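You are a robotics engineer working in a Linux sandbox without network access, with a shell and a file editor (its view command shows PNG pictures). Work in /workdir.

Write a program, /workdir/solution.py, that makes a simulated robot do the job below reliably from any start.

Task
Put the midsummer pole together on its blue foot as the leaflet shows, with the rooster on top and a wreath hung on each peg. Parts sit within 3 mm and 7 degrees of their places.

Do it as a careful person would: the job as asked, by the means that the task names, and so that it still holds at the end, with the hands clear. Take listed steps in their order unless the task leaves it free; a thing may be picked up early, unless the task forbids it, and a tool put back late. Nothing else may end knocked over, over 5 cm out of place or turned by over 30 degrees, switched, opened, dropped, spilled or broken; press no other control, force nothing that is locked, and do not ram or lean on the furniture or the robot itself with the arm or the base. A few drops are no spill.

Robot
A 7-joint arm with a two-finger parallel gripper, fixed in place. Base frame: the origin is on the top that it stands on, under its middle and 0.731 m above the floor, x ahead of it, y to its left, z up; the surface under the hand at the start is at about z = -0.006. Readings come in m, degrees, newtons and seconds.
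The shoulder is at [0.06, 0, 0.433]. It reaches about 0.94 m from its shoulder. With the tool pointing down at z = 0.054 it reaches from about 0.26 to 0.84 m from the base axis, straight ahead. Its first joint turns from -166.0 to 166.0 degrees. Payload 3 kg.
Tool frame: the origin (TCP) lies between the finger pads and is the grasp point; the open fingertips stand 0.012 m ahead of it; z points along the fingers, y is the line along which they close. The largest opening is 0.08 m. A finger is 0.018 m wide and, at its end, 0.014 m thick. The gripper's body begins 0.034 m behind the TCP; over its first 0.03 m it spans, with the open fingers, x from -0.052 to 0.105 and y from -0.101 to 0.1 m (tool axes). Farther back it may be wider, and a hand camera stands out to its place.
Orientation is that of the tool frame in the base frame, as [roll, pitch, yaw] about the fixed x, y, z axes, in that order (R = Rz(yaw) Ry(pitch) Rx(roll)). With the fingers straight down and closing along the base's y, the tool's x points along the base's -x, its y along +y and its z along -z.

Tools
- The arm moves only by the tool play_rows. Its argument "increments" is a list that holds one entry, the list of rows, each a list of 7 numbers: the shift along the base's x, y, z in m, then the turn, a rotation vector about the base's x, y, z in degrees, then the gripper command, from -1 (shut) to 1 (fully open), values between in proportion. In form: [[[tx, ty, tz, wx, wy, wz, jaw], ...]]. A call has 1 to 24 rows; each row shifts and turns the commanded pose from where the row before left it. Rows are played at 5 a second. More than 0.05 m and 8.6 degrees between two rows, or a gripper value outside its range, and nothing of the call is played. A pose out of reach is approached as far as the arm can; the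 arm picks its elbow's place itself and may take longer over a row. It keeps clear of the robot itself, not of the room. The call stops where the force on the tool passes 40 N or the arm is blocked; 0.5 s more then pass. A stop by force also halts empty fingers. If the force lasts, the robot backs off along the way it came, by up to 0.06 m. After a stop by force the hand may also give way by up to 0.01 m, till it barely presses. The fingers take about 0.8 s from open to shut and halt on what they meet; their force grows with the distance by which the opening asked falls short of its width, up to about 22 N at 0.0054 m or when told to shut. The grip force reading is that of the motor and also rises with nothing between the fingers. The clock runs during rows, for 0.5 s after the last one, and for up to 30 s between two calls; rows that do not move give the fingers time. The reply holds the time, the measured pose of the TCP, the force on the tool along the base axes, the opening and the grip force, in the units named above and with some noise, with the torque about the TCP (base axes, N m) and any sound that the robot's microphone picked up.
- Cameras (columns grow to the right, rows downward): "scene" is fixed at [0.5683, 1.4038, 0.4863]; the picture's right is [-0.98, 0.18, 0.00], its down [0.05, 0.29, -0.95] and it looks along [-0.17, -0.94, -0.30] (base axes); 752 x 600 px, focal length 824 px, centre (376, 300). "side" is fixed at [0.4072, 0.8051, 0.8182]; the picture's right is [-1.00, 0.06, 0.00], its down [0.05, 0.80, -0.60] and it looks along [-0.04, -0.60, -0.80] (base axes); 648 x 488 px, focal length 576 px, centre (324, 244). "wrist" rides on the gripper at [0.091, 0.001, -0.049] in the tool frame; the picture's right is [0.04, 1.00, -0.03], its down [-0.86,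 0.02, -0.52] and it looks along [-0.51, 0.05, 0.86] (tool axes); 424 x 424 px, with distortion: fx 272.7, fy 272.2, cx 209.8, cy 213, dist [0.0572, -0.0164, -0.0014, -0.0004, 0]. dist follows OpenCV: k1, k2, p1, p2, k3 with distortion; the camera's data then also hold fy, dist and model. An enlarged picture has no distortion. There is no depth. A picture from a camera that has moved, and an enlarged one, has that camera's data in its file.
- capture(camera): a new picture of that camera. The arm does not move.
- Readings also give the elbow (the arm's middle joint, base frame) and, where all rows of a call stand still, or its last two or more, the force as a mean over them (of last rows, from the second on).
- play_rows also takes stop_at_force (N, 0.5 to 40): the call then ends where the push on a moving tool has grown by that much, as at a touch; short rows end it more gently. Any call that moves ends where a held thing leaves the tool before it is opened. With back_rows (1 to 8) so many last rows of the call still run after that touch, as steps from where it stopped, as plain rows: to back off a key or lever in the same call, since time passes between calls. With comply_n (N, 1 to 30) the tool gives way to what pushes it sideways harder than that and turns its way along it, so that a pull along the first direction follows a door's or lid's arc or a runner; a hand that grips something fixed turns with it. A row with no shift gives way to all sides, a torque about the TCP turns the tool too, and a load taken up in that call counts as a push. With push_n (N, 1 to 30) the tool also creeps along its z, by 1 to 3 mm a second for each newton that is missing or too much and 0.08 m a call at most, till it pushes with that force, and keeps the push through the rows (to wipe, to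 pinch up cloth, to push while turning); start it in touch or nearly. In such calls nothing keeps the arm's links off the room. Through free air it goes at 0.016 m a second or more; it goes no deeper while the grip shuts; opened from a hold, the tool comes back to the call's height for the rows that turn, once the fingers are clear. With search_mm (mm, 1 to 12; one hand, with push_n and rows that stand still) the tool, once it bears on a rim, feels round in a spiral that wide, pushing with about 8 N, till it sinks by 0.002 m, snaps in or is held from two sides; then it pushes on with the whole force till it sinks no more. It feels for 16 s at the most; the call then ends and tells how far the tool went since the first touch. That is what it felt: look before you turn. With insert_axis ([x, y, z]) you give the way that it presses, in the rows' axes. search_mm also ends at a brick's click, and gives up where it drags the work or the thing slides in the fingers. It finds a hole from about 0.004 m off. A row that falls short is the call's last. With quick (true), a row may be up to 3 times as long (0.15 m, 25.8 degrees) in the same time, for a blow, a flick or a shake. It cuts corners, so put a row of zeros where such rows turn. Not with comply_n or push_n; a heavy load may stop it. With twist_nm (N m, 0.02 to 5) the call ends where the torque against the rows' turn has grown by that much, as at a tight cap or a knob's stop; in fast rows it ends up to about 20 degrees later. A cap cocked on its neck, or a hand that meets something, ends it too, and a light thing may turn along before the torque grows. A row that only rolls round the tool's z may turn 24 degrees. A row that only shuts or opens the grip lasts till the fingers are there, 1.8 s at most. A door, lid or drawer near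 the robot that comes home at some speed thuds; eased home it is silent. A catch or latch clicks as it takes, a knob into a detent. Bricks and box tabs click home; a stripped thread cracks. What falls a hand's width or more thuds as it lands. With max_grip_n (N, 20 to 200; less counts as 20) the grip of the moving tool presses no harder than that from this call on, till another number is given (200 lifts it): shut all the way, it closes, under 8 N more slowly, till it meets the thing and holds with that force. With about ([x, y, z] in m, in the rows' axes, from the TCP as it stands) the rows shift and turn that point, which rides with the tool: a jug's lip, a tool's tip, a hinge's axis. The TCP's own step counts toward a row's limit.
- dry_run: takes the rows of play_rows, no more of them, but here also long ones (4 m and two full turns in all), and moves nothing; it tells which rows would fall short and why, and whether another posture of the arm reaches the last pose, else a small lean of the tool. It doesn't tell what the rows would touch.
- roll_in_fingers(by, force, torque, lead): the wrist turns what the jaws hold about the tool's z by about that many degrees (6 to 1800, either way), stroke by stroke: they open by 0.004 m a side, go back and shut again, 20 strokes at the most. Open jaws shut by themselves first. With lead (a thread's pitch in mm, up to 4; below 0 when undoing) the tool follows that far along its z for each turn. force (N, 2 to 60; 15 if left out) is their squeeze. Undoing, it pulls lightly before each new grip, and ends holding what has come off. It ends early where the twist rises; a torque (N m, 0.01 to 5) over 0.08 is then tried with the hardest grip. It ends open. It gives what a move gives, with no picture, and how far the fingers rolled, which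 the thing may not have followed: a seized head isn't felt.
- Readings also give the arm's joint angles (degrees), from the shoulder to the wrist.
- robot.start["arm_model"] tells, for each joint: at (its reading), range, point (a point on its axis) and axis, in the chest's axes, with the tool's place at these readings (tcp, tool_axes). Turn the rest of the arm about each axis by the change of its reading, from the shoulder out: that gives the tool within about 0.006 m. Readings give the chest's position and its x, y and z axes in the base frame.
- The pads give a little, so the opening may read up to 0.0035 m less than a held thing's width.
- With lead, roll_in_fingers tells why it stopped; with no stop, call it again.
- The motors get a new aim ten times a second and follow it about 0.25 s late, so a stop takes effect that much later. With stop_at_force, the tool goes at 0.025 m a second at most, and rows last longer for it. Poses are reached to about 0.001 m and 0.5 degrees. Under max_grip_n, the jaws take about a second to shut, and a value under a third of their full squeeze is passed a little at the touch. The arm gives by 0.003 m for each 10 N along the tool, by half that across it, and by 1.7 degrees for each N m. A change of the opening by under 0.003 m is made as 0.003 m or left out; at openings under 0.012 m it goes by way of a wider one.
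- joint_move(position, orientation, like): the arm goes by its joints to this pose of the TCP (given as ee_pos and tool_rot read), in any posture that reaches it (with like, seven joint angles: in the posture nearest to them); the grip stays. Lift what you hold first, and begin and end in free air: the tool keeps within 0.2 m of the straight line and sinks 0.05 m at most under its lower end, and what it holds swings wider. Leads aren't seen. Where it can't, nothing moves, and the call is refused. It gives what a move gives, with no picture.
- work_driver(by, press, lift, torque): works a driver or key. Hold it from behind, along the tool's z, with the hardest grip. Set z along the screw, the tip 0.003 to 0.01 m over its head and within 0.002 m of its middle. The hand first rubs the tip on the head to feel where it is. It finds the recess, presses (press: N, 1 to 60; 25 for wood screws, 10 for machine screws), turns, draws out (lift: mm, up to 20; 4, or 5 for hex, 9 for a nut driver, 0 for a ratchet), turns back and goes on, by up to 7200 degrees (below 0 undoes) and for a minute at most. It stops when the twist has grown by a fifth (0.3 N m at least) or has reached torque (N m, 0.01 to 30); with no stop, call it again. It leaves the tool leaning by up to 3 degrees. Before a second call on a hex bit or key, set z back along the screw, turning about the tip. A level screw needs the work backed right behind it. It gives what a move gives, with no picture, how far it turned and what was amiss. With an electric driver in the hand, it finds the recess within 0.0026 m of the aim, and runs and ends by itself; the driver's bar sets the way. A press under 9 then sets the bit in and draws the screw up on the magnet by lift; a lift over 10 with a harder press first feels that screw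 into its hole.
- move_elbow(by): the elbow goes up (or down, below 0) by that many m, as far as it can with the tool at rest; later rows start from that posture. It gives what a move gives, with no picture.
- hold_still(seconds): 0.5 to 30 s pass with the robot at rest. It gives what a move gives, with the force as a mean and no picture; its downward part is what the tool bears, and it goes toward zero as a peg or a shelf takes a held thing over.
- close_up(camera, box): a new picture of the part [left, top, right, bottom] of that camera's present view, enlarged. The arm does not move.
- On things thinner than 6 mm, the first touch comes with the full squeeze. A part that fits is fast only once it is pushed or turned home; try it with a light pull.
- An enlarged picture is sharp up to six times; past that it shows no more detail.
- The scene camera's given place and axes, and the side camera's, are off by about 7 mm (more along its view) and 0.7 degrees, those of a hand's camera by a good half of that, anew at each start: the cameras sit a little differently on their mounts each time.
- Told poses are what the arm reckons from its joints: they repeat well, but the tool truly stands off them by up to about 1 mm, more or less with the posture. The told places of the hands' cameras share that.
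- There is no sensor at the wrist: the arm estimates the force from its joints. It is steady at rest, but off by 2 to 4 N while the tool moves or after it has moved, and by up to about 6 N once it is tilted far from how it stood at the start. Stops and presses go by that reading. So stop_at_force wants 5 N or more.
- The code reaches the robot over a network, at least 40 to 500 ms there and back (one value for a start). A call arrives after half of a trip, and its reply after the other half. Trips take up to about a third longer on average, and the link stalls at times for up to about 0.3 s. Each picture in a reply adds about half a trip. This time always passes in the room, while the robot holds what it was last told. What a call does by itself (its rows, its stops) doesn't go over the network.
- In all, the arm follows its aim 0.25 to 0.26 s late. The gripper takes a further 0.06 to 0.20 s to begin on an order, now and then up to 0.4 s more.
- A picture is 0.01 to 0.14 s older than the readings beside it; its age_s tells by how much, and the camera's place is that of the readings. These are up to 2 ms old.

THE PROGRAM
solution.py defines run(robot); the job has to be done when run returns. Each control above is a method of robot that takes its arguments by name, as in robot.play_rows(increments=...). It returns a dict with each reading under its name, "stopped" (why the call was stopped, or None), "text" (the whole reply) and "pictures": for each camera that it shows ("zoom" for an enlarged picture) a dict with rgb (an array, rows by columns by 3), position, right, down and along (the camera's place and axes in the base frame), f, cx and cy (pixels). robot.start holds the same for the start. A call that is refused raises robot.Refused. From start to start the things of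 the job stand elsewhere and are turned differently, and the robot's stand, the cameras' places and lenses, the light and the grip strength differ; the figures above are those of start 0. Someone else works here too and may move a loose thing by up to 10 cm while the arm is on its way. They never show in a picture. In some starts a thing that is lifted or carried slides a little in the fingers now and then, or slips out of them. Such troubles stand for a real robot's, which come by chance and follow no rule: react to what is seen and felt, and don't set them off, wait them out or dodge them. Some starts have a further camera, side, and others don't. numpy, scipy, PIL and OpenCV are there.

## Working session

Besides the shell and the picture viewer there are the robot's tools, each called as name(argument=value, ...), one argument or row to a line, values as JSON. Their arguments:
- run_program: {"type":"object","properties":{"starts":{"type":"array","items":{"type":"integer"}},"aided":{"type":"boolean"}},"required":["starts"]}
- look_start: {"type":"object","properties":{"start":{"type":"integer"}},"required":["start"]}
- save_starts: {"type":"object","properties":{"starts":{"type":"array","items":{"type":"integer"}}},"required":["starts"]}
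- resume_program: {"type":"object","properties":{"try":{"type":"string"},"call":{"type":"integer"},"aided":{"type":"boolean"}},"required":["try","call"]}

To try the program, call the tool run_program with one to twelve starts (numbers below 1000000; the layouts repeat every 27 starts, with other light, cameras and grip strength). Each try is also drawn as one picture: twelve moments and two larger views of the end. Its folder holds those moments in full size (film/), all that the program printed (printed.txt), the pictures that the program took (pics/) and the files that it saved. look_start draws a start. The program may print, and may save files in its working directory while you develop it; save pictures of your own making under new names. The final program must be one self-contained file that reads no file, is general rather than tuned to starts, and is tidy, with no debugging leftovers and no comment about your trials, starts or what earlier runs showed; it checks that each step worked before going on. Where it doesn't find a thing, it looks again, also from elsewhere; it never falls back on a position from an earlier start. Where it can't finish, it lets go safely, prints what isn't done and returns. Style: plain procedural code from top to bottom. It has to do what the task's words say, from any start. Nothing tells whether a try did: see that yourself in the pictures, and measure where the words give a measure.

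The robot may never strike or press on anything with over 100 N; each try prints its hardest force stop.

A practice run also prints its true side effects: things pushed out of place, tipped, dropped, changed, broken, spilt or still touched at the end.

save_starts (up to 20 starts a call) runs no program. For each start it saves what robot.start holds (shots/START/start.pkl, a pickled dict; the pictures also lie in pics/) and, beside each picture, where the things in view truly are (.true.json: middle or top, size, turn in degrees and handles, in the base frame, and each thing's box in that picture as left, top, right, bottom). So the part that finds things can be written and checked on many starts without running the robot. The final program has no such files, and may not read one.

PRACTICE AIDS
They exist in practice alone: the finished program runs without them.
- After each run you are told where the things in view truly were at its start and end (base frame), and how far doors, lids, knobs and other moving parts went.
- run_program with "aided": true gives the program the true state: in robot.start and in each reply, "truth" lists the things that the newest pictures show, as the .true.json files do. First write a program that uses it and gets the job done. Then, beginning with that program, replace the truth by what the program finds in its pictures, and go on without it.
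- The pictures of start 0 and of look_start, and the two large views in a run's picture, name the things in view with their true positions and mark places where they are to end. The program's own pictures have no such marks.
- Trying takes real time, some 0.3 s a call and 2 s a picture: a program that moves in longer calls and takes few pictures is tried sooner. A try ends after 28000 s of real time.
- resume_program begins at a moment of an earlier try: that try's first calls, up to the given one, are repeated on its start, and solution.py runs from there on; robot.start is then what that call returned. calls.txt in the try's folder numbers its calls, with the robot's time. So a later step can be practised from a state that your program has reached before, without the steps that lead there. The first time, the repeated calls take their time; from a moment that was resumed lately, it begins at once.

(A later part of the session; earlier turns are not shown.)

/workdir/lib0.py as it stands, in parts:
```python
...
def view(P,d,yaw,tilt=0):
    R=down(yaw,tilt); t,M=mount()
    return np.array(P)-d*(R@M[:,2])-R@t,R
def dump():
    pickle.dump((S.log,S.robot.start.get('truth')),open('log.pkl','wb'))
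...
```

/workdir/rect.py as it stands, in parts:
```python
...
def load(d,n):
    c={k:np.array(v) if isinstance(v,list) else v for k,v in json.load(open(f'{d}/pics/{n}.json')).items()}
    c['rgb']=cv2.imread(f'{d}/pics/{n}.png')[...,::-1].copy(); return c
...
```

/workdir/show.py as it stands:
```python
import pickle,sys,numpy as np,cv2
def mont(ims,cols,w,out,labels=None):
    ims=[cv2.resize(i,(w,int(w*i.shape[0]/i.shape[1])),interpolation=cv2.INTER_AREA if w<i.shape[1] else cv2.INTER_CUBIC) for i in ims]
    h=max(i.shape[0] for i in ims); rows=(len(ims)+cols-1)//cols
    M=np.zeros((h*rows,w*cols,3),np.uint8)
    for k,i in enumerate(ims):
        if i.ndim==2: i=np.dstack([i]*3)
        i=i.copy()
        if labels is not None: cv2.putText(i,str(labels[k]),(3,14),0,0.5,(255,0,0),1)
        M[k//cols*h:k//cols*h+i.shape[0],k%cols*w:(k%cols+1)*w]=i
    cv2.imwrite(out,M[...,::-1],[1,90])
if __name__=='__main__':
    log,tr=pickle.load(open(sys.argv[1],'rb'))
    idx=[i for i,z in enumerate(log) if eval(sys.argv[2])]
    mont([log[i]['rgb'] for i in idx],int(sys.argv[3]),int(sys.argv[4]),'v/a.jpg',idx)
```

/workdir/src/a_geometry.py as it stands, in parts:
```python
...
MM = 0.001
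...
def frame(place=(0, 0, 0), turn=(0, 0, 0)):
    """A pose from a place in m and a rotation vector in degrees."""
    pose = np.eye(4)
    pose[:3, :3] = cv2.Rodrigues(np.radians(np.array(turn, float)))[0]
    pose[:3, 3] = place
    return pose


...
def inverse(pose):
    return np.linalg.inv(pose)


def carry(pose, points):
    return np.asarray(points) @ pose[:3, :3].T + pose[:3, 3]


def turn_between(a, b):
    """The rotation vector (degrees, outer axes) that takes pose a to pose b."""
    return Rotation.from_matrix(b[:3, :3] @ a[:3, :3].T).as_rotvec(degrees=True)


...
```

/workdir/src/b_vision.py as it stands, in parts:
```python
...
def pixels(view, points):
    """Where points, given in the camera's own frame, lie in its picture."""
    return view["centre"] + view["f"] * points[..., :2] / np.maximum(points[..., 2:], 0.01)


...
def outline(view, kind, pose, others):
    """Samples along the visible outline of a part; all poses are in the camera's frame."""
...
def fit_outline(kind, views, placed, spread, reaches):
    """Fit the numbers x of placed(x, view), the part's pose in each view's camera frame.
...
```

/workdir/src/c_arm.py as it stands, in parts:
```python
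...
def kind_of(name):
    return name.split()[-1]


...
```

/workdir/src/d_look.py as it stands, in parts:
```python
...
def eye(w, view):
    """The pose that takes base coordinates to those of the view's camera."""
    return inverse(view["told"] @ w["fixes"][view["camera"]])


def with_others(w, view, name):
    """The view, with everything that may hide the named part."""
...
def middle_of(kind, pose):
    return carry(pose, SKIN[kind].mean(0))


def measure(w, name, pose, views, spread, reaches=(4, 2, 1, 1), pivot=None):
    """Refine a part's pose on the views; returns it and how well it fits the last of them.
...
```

run_program(
  starts=[6,24,1],
  aided=true,
)

```text
start 6: the program ran to its end; ended at 56 s after 58 calls; force stops 0; side effects: none; picture: runs/009_start6/film.png
truly, at the start (base frame, m): pole foot middle [0.378, 0.144, 0.017], turned 124.0 degrees; leafy pole middle [0.579, 0.196, 0.078], turned 124.0 degrees; spoked garland middle [0.68, 0.234, 0.004], turned -178.0 degrees; leafy crossbar middle [0.519, 0.305, 0.004], turned 21.0 degrees; pole spire middle [0.283, 0.001, 0.028], turned -17.0 degrees; gilt rooster middle [0.231, -0.091, 0.012], turned -179.0 degrees; flower wreath middle [0.27, 0.077, 0.023], turned 41.0 degrees; flower wreath middle [0.2, 0.017, 0.023], turned 41.0 degrees; midsummer pole board middle [0.415, 0.135, 0.004], turned -139.0 degrees; pocket diary middle [0.829, 0.126, -0.001], turned -67.0 degrees
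truly, at the end (base frame, m): pole foot middle [0.378, 0.144, 0.017], turned 124.0 degrees; leafy pole middle [0.579, 0.196, 0.078], turned 124.0 degrees; spoked garland middle [0.68, 0.234, 0.004], turned -178.0 degrees; leafy crossbar middle [0.519, 0.305, 0.004], turned 21.0 degrees; pole spire middle [0.283, 0.001, 0.028], turned -17.0 degrees; gilt rooster middle [0.231, -0.091, 0.012], turned -179.0 degrees; flower wreath middle [0.27, 0.077, 0.023], turned 41.0 degrees; flower wreath middle [0.2, 0.017, 0.023], turned 41.0 degrees; midsummer pole leaflet middle [0.595, -0.145, 0.123], turned -133.0 degrees; midsummer pole board middle [0.415, 0.135, 0.004], turned -139.0 degrees; in tray middle [0.121, -0.234, 0.013], turned -139.0 degrees; stack of papers middle [0.305, -0.447, 0.238], turned -131.0 degrees; black folder middle [0.308, -0.446, 0.225], turned -131.0 degrees; blue folder middle [0.303, -0.448, 0.252], turned -130.0 degrees; stack of papers middle [0.306, -0.446, 0.212], turned -133.0 degrees; black folder middle [0.306, -0.445, 0.199], turned -132.0 degrees
truly, parts that move: disc player play key slides from 0 (shut) to 2 (open) mm: -0 at the start, -0 to -0 on the way, -0 at the end; disc player lid turns from 0 (shut) to 75 (open) degrees: -0 at the start, -0 to -0 on the way, -0 at the end

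start 24: the program ran to its end; ended at 67 s after 60 calls; force stops 0; side effects: none; picture: runs/009_start24/film.png
truly, at the start (base frame, m): pole foot middle [0.128, -0.398, 0.018], turned -74.0 degrees; leafy pole middle [0.203, -0.554, 0.08], turned 126.0 degrees; spoked garland middle [0.273, -0.637, 0.005], turned -175.0 degrees; leafy crossbar middle [0.33, -0.517, 0.006], turned -52.0 degrees; pole spire middle [0.042, -0.337, 0.03], turned 4.0 degrees; gilt rooster middle [-0.027, -0.213, 0.019], turned -42.0 degrees; flower wreath middle [0.079, -0.279, 0.024], turned -34.0 degrees; flower wreath middle [0.05, -0.185, 0.024], turned -52.0 degrees; midsummer pole board middle [0.155, -0.412, 0.005], turned 130.0 degrees; midsummer pole leaflet middle [-0.136, -0.581, 0.125], turned 136.0 degrees
truly, at the end (base frame, m): pole foot middle [0.128, -0.398, 0.018], turned -74.0 degrees; leafy pole middle [0.203, -0.554, 0.08], turned 126.0 degrees; spoked garland middle [0.273, -0.637, 0.005], turned -175.0 degrees; leafy crossbar middle [0.33, -0.517, 0.006], turned -52.0 degrees; pole spire middle [0.042, -0.337, 0.03], turned 4.0 degrees; gilt rooster middle [-0.027, -0.213, 0.019], turned -42.0 degrees; flower wreath middle [0.079, -0.279, 0.024], turned -34.0 degrees; flower wreath middle [0.05, -0.185, 0.024], turned -52.0 degrees; midsummer pole board middle [0.155, -0.412, 0.005], turned 130.0 degrees; in tray middle [-0.203, -0.128, 0.015], turned 128.0 degrees; midsummer pole leaflet middle [-0.136, -0.581, 0.125], turned 136.0 degrees; black folder middle [-0.427, -0.343, 0.201], turned 130.0 degrees; stack of papers middle [-0.428, -0.342, 0.214], turned 130.0 degrees; black folder middle [-0.428, -0.344, 0.227],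 turned 131.0 degrees; stack of papers middle [-0.429, -0.341, 0.24], turned 131.0 degrees; blue folder middle [-0.43, -0.339, 0.253], turned 132.0 degrees
truly, parts that move: disc player play key slides from 0 (shut) to 2 (open) mm: -0 at the start, -0 to -0 on the way, -0 at the end; disc player lid turns from 0 (shut) to 75 (open) degrees: -0 at the start, -0 to -0 on the way, -0 at the end

start 1: the program ran to its end; ended at 81 s after 58 calls; force stops 0; side effects: none; picture: runs/009_start1/film.png
truly, at the start (base frame, m): pole foot middle [0.422, -0.24, 0.022], turned -78.0 degrees; leafy pole middle [0.363, -0.134, 0.083], turned -118.0 degrees; spoked garland middle [0.293, 0.014, 0.009], turned -62.0 degrees; leafy crossbar middle [0.226, -0.171, 0.009], turned 137.0 degrees; pole spire middle [0.538, -0.378, 0.033], turned 150.0 degrees; gilt rooster middle [0.645, -0.376, 0.023], turned -76.0 degrees; flower wreath middle [0.455, -0.411, 0.028], turned 126.0 degrees; flower wreath middle [0.517, -0.481, 0.028], turned 124.0 degrees; midsummer pole board middle [0.406, -0.253, 0.009], turned -48.0 degrees
truly, at the end (base frame, m): pole foot middle [0.422, -0.24, 0.022], turned -78.0 degrees; leafy pole middle [0.363, -0.134, 0.083], turned -118.0 degrees; spoked garland middle [0.293, 0.014, 0.009], turned -62.0 degrees; leafy crossbar middle [0.226, -0.171, 0.009], turned 137.0 degrees; pole spire middle [0.538, -0.378, 0.033], turned 150.0 degrees; gilt rooster middle [0.645, -0.376, 0.023], turned -76.0 degrees; flower wreath middle [0.455, -0.411, 0.028], turned 126.0 degrees; flower wreath middle [0.517, -0.481, 0.028], turned 124.0 degrees; in tray middle [0.754, -0.532, 0.018], turned -49.0 degrees; midsummer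 pole board middle [0.406, -0.253, 0.009], turned -48.0 degrees
truly, parts that move: disc player play key slides from 0 (shut) to 2 (open) mm: -0 at the start, -0 to -0 on the way, -0 at the end; disc player lid turns from 0 (shut) to 75 (open) degrees: -0 at the start, -0 to -0 on the way, -0 at the end; radio tuning dial turns from 0 (shut) to 280 (open) degrees: 35 at the start, 35 to 35 on the way, 35 at the end
```

```bash
cd /workdir; du -sh runs/*; df -h .
```

```text
17M	runs/003_start5
8.2M	runs/004_start5
83M	runs/006_start2
65M	runs/007_start6
65M	runs/008_start6
39M	runs/009_start1
38M	runs/009_start24
38M	runs/009_start6
Filesystem      Size  Used Avail Use% Mounted on
/dev/vda        252G  1.9G   80G   3% /
```

```bash
cd /workdir && cat > dev/env.py <<'E'
import glob
for f in sorted(glob.glob('/workdir/src/*.py')): exec(compile(open(f).read(),f,'exec'))
import pickle,time,sys
from show import mont
np.set_printoptions(precision=2,suppress=True,linewidth=200)
def draw(view,kind,pose,im=None,k=2,col=(255,0,0)):
    s=outline(view,kind,pose,view.get('others',[]))
    if im is None: im=cv2.resize(view['rgb'],None,fx=k,fy=k,interpolation=cv2.INTER_CUBIC)
    for p in pixels(view,carry(pose,s[:,:3])): cv2.circle(im,tuple((((p+0.5)*k-0.5)*16).astype(int)),24,col,-1,cv2.LINE_AA,4)
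    return im
E
cat > dev/t2.py <<'E'
exec(open('dev/env.py').read())
out={}
for d in sorted(glob.glob('runs/009_*')+glob.glob('runs/010_*')):
    log,mount=pickle.load(open(d+'/log.pkl','rb'))
    w=dict(held=None,poses=dict(log[0]['truth']),fixes={c:np.eye(4) for c in('wrist','scene','side')},mount=mount)
    vs=[with_others(w,v,'foot') for v in log if v['tag']=='calib']
    T0=w['poses']['foot']
    for i,v in enumerate(vs): v['i']=i
    pl=lambda x,v: inverse(v['told']@frame(x[4:7]*MM,x[7:10]))@frame(x[10:].reshape(-1,3)[v['i']]*MM)@T0@frame(x[:3]*MM,(0,0,x[3]))
    x,sh=fit_outline('foot',vs,pl,[10,10,10,5,3,3,5,.5,.5,.5]+[0.25]*3*len(vs),[12,8,4,2,1,1])
    print(d,'foot',x[:4],'cam',x[4:10],sh,'slack',np.abs(x[10:]).max().round(2))
    w['fixes']['wrist']=frame(x[4:7]*MM,x[7:10])
    out[d,'foot']=(vs,w['fixes']['wrist'],T0@frame(x[:3]*MM,(0,0,x[3])))
    for n in list(w['poses'])[1:]:
        vs=[v for v in log if v['tag']==n]; w['poses']=vs[-1]['truth']; T=w['poses'][n]
        P,s=measure(w,n,T,vs,[5,5,5,2,2,5])
        print('   %-14s'%n,(middle_of(kind_of(n),P)-middle_of(kind_of(n),T))*1000,turn_between(T,P),round(s,2))
        out[d,n]=([with_others(w,v,n) for v in vs],w['fixes']['wrist'],P)
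pickle.dump(out,open('/tmp/fits2.pkl','wb'))
E
python3 - < dev/t2.py
```

```text
runs/009_start1 foot [ 0.08  0.3  -0.52  0.13] cam [ 0.65 -2.14 -4.48 -0.42  0.1  -0.06] [0.85 0.84 0.83 0.86 0.76] slack 0.49
   pole           [-0.01 -0.95  1.73] [-0.12 -0.26  0.06] 0.85
   garland        [-0.43  0.58 -1.01] [-0.22 -0.08 -0.51] 0.58
   crossbar       [ 0.64 -2.19  1.53] [0.34 0.22 0.63] 0.84
   spire          [-1.05 -0.07  1.14] [-0.3  -0.1  -0.31] 0.85
   rooster        [-0.27  1.16  0.85] [ 2.11 -1.19  0.15] 0.71
   first wreath   [-0.2   0.36  0.43] [-0.01  0.51  0.16] 0.67
   second wreath  [1.   1.54 0.6 ] [-0.36  0.35  0.79] 0.74
runs/009_start24 foot [ 0.28 -0.21 -0.63  0.02] cam [ 1.23 -4.53  0.99 -0.53 -0.22 -0.43] [0.68 0.79 0.68 0.82 0.71] slack 0.37
   pole           [-0.55 -0.11 -0.67] [-0.17 -0.39  0.94] 0.68
   garland        [-0.04  0.35 -2.42] [0.67 1.01 0.54] 0.58
   crossbar       [2.45 1.05 0.75] [-1.68  2.37 -0.05] 0.79
   spire          [ 0.26  0.6  -2.62] [0.26 0.3  0.37] 0.85
   rooster        [-0.93  0.96 -1.2 ] [0.15 2.07 1.11] 0.61
   first wreath   [-0.92 -0.36 -1.35] [ 0.01  0.8  -0.73] 0.76
   second wreath  [ 0.67  1.98 -1.88] [-0.18 -0.52  0.25] 0.7
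runs/009_start6 foot [-0.42 -0.19 -0.9   0.64] cam [ 4.91 -0.6  -0.53 -0.68 -0.36 -0.5 ] [0.75 0.87 0.71 0.87 0.72] slack 0.43
   pole           [ 0.83 -0.4   1.04] [ 0.2  -0.31  0.9 ] 0.63
   garland        [-0.26 -0.56 -2.06] [ 0.65 -1.59  0.27] 0.6
   crossbar       [ 1.86 -0.92  1.16] [ 1.69  0.98 -0.06] 0.79
   spire          [ 0.91 -0.64 -0.76] [ 0.2  -0.33  0.27] 0.84
   rooster        [-0.11  1.18 -2.01] [-0.11 -1.58 -0.14] 0.58
   first wreath   [-0.31 -1.08 -1.71] [-0.57 -0.   -0.76] 0.78
   second wreath  [-0.74  0.32 -0.42] [-0.3   0.98  0.  ] 0.69
```

```bash
cd /workdir && ls && ls src dev runs && cat src/a_geometry.py src/b_vision.py
```

```text
dev
dev0.py
lib0.py
mont.py
pics
rect.py
runs
shots
show.py
solution.py
src
start0
v
dev:
collect.py
env.py
t1.py
t2.py

runs:
003_start5
004_start5
006_start2
007_start6
008_start6
009_start1
009_start24
009_start6

src:
a_geometry.py
b_vision.py
c_arm.py
d_look.py
"""Put the midsummer pole together on its foot, step by step as the leaflet shows.

The parts are found by their colours and outlines. Each one is measured closely with the
hand's camera before it is gripped, again in the hand, and once more where it has been put.
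Poses are 4 x 4 matrices in metres; the shapes of the parts are written in millimetres.
"""
from itertools import product

import cv2
import numpy as np
from scipy.spatial import ConvexHull
from scipy.spatial.transform import Rotation

MM = 0.001
UP = np.array([0.0, 0.0, 1.0])


# ---------------------------------------------------------------- poses

def frame(place=(0, 0, 0), turn=(0, 0, 0)):
    """A pose from a place in m and a rotation vector in degrees."""
    pose = np.eye(4)
    pose[:3, :3] = cv2.Rodrigues(np.radians(np.array(turn, float)))[0]
    pose[:3, 3] = place
    return pose


def at(x, y, z):
    return frame(np.array([x, y, z]) * MM)


def about(axis, degrees):
    return frame(turn=np.eye(3)["xyz".index(axis)] * degrees)


def inverse(pose):
    return np.linalg.inv(pose)


def carry(pose, points):
    return np.asarray(points) @ pose[:3, :3].T + pose[:3, 3]


def turn_between(a, b):
    """The rotation vector (degrees, outer axes) that takes pose a to pose b."""
    return Rotation.from_matrix(b[:3, :3] @ a[:3, :3].T).as_rotvec(degrees=True)


def apart(a, b):
    """Distance (m) and angle (degrees) between two poses."""
    return np.linalg.norm(a[:3, 3] - b[:3, 3]), np.linalg.norm(turn_between(a, b))


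# ---------------------------------------------------------------- the parts

def block(x, y, z, bevel=0.3):
    corners = np.array(list(product(x, y, z)), float)
    inward = np.sign(corners.mean(0) - corners) * bevel
    return np.vstack([corners + inward * (1 - axis) for axis in np.eye(3)])


def squares(*levels):
    return np.array([(x * side / 2, y * side / 2, z) for side, z in levels
                     for x, y in product((-1, 1), repeat=2)])


def discs(*levels, corners=24):
    angles = np.arange(corners) * 2 * np.pi / corners
    return np.array([(r * np.cos(a), r * np.sin(a), z) for r, z in levels for a in angles])


def slab(outline, thickness):
    return np.array([(x, side * thickness / 2, z) for x, z in outline for side in (-1, 1)])


def around(points, times):
    return [carry(about("z", 360 * k / times), points) for k in range(times)]


def hoop(radius, tube, z):
    section = discs((tube, 0), corners=12)[:, [0, 2, 1]] + (radius, 0, z)
    piece = np.vstack([section, carry(about("z", 22.5), section)])
    return [("leafy", points) for points in around(piece, 16)]


def solid(paint, points):
    """A convex piece with its bounding planes; a flat one is a mere mark on a face."""
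    points = np.array(points, float) * MM
    planes = None
    if np.linalg.matrix_rank(points - points[0], tol=1e-6) == 3:
        planes = np.unique(ConvexHull(points).equations.round(6), axis=0)
    return {"paint": paint, "points": points, "planes": planes}


def skin(solids):
    """Points about 3 mm apart all over a part, for the checks of clearance."""
    points = []
    for piece in solids:
        if piece["planes"] is not None:
            for a, b, c in piece["points"][ConvexHull(piece["points"]).simplices]:
                n = int(max(np.linalg.norm(b - a), np.linalg.norm(c - a)) / (3 * MM)) + 1
                u, v = np.triu_indices(n + 1)
                points.append(a + np.outer(u / n, b - a) + np.outer(1 - v / n, c - a))
    points = np.vstack(points)
    return points[np.unique(np.round(points / (3 * MM)), axis=0, return_index=True)[1]]


PEG_X, PEG_Z = 64, 7.5
PEG = discs((2, -9), (2, -28.5))[:, [0, 2, 1]]
PEG_HEAD = discs((3.5, -28.5), (3.5, -31))[:, [0, 2, 1]]
SPOKE = discs((1.4, 10), (1.4, 21), corners=8)[:, [2, 0, 1]] + (0, 0, 4)
TENON_FACE = np.array([(4.3, y, z) for y in (-4.2, 4.2) for z in (129, 160.5)])
SHAPES = {
    "foot": [("blue", block((-43, 43), (-43, 43), (0, 20), 0.6)),
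             ("blue", block((-16, 16), (-16, 16), (19, 40))),
             ("plain", squares((31.6, 40))), ("hole", squares((12.8, 40)))],
    "pole": [("plain", squares((9, 0), (12, 2.5), (12, 30))),
             ("leafy", discs((9, 30), (9.3, 34), (9.3, 70), (8.8, 75))),
             ("plain", discs((6.1, 75), (6.1, 129))),
             ("plain", squares((8.5, 129), (8.5, 160.5), (5.5, 163))),
             *[("plain", face) for face in around(TENON_FACE, 4)]],
    "garland": [*hoop(24.7, 4.4, 4), ("green", discs((10, 0), (10, 14))),
                ("hole", discs((6.5, 14))), *[("wood", spoke) for spoke in around(SPOKE, 4)]],
    "crossbar": [("green", block((-82, 82), (-9, 9), (0, 15))),
                 ("hole", squares((9.2, 15))), ("hole", squares((9.2, 0))),
                 *[("gold", piece + (x, 0, PEG_Z)) for piece in (PEG, PEG_HEAD)
                   for x in (-PEG_X, PEG_X)]],
    "spire": [("green", block((-9, 9), (-9, 9), (0, 23))),
              ("leafy", discs((6.3, 23), (6.3, 45))), ("green", discs((6, 45), (6, 49), (5, 50))),
              ("gold", discs((2, 50), (2, 61), (0.8, 63)))],
    "rooster": [("gold", discs((5.5, 0), (5.5, 16))),
                *[("gold", slab(outline, 12)) for outline in (
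                    [(-6.2, 16), (6, 16), (12, 21), (14, 29), (-13.5, 25), (-11.5, 20)],
                    [(3.8, 27), (14, 28), (14.8, 37), (14.4, 41), (10.6, 41.8), (7.1, 40.3)],
                    [(14, 33), (18.3, 35.3), (14, 37.6)],
                    [(-3, 27), (-7.7, 35.2), (-11.7, 38.4), (-17.6, 37.9), (-19.8, 32), (-18.8, 25)])]],
    "wreath": hoop(22.2, 4.8, 0),
}
SOLIDS = {kind: [solid(*piece) for piece in pieces] for kind, pieces in SHAPES.items()}
SKIN = {kind: skin(solids) for kind, solids in SOLIDS.items()}


# ---------------------------------------------------------------- fitting outlines to pictures

GREEN, BLUE, GOLD, DARK, WARM = range(5)
# For each paint: the colour map that falls at its outline, and how true that outline is (mm).
PAINTS = {"green": (GREEN, 0.15), "leafy": (GREEN, 0.5), "blue": (BLUE, 0.2), "gold": (GOLD, 0.2),
          "hole": (DARK, 0.15), "wood": (WARM, 0.25), "plain": (-1, 0.2)}


def colour_maps(rgb):
    """How green, blue, golden, dark and warm each pixel is."""
    r, g, b = np.moveaxis(np.asarray(rgb, np.float32), -1, 0)
    level = np.maximum(np.maximum(r, g), b) + 15
    return np.stack([np.clip((g - np.maximum(r, b)) / level / 0.2, 0, 1),
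                     np.clip(np.minimum(b - r, 3 * (b - g)) / level / 0.45, 0, 1),
                     np.clip((np.minimum(r, g) - b - 2 * np.maximum(g - r, 0)) / level / 0.6, 0, 1),
                     -0.6 * np.log(level),
                     np.clip((r - g) / level / 0.3, -1, 1)], axis=-1)


def pixels(view, points):
    """Where points, given in the camera's own frame, lie in its picture."""
    return view["centre"] + view["f"] * points[..., :2] / np.maximum(points[..., 2:], 0.01)


def in_picture(view, spots, border=0.0):
    size = np.array(view["rgb"].shape[1::-1])
    return np.all((spots >= border) & (spots <= size - 1 - border), axis=-1)


def ray_entry(piece, origin, rays):
    """At what multiple of each ray a convex piece is entered; infinite if it is missed."""
    entry = np.full(len(rays), np.inf)
    middle = piece["points"].mean(0)
    radius = np.linalg.norm(piece["points"] - middle, axis=1).max()
    toward = middle - origin
    near = toward @ toward - (rays @ toward) ** 2 / (rays ** 2).sum(1) < radius ** 2
    if near.any():
        slope = rays[near] @ piece["planes"][:, :3].T + 1e-12
        t = -(piece["planes"][:, :3] @ origin + piece["planes"][:, 3]) / slope
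        first, last = np.where(slope < 0, t, 0).max(1), np.where(slope > 0, t, np.inf).min(1)
        entry[near] = np.where(first < last, first, np.inf)
    return entry


def outline(view, kind, pose, others):
    """Samples along the visible outline of a part; all poses are in the camera's frame."""
    samples = []
    for index, piece in enumerate(SOLIDS[kind]):
        spots = pixels(view, carry(pose, piece["points"]))
        ring = cv2.convexHull(spots.astype(np.float32), returnPoints=False)[:, 0]
        if cv2.contourArea(spots[ring].astype(np.float32)) < 4:
            continue
        after = np.roll(ring, -1)
        sides = spots[after] - spots[ring]
        lengths = np.linalg.norm(sides, axis=1)
        ends = np.cumsum(lengths)
        way = np.arange(1, ends[-1], 5.0)
        side = np.searchsorted(ends, way)
        share = ((ends[side] - way) / lengths[side])[:, None]
        points = share * piece["points"][ring[side]] + (1 - share) * piece["points"][after[side]]
        normals = sides[side][:, ::-1] * (1, -1) / lengths[side, None]
        samples.append(np.c_[points, normals, np.tile((index, *PAINTS[piece["paint"]]), (len(way), 1))])
    samples = np.vstack(samples + [np.zeros((0, 8))])
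    samples = samples[in_picture(view, pixels(view, carry(pose, samples[:, :3])), 3)]
    points = carry(pose, samples[:, :3])
    outward = np.c_[samples[:, 3:5], np.zeros(len(samples))]
    rays = np.vstack([points - 0.4 * MM * outward, points + 0.7 * MM * outward])
    ahead = 1 - 2.5 * MM / np.linalg.norm(points, axis=1)
    keep = np.ones(len(samples), bool)
    for number, (solids, place) in enumerate([(SOLIDS[kind], pose), *others]):
        origin, turned = inverse(place)[:3, 3], rays @ place[:3, :3]
        for index, piece in enumerate(solids):
            if piece["planes"] is not None:
                inner, outer = ray_entry(piece, origin, turned).reshape(2, -1)
                colour = PAINTS[piece["paint"]][0]
                merged = np.isfinite(outer) & (samples[:, 6] == colour) & (colour >= 0)
                own = (samples[:, 5] == index) & (number == 0)
                keep &= own | ~(merged | (np.minimum(inner, outer) < ahead))
    return samples[keep]


def edges_across(view, spots, normals, colours, reach):
    """Offsets (pixels) and strengths of the edges that cross each sample's normal."""
    step = max(0.7, reach / 14)
    offsets = np.arange(-16, 17) * step
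    image = cv2.GaussianBlur(view["rgb"].astype(np.float32), (0, 0), 0.7 * step)
    strip = 0
    for aside in (-1.5, 0, 1.5):
        line = (spots + aside * normals[:, ::-1] * (1, -1))[:, None] + offsets[:, None] * normals[:, None]
        strip = strip + cv2.remap(image, line.astype(np.float32), None, cv2.INTER_LINEAR,
                                  borderMode=cv2.BORDER_REPLICATE) / 3
    change = np.linalg.norm(strip[:, 2:] - strip[:, :-2], axis=2) / 60
    tint = colour_maps(strip)[np.arange(len(spots)), :, colours]
    fall = np.maximum(tint[:, :-2] - tint[:, 2:], 0) * 3
    response = np.where(colours[:, None] < 0, 1.5 * change, np.sqrt(change * fall))
    left, middle, right = response[:, :-2], response[:, 1:-1], response[:, 2:]
    peak = (middle > left) & (middle >= right)
    shift = np.where(peak, 0.5 * (left - right) / np.minimum(left - 2 * middle + right, -1e-9), 0)
    return offsets[2:-2] + shift * step, peak * middle ** 2 / (middle ** 2 + 0.3 ** 2)


def fit_outline(kind, views, placed, spread, reaches):
    """Fit the numbers x of placed(x, view), the part's pose in each view's camera frame.

    spread holds how far each number may be from zero, reaches how far (mm) edges are sought in
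    each round. Returns x and, for each view, the share of the outline that lies on edges.
    """
    spread = np.array(spread, float)
    x = np.zeros(len(spread))
    for reach in reaches:
        shares, terms = np.zeros(len(views)), []
        for number, view in enumerate(views):
            pose = placed(x * spread, view)
            samples = outline(view, kind, pose, view["others"])
            if len(samples) < 10:
                continue
            points, normals = samples[:, :3], samples[:, 3:5]
            spots = pixels(view, carry(pose, points))
            scale = view["f"] * MM / np.median(carry(pose, points)[:, 2])
            moved = [pixels(view, carry(placed((x + d) * spread, view), points)) for d in 0.01 * np.eye(len(x))]
            slopes = ((moved - spots) * normals).sum(2).T / 0.01
            offsets, strengths = edges_across(view, spots, normals, samples[:, 6].astype(int), reach * scale)
            terms.append((number, slopes, offsets, strengths, np.hypot(0.5, samples[:, 7] * scale), reach * scale))
        step = np.zeros(len(x))
        for narrowing in (0.6, 0.5, 0.4, 0.3, 0.2, 0.15):
            matrix, vector = np.eye(len(x)), -x
            for number, slopes, offsets, strengths, noise, span in terms:
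                window = np.hypot(narrowing * span, 1.5 * noise)
                votes = strengths * np.exp(-0.5 * ((offsets - (slopes @ step)[:, None]) / window[:, None]) ** 2)
                best = np.arange(len(votes)), votes.argmax(1)
                weights = votes[best] / (noise ** 2 + (0.05 * span) ** 2) * min(1, 60 / len(votes))
                matrix = matrix + slopes.T @ (slopes * weights[:, None])
                vector = vector + slopes.T @ (weights * offsets[best])
                shares[number] = votes[best].mean()
            step = np.linalg.solve(matrix, vector)
        x = x + step
    return x * spread, shares
```

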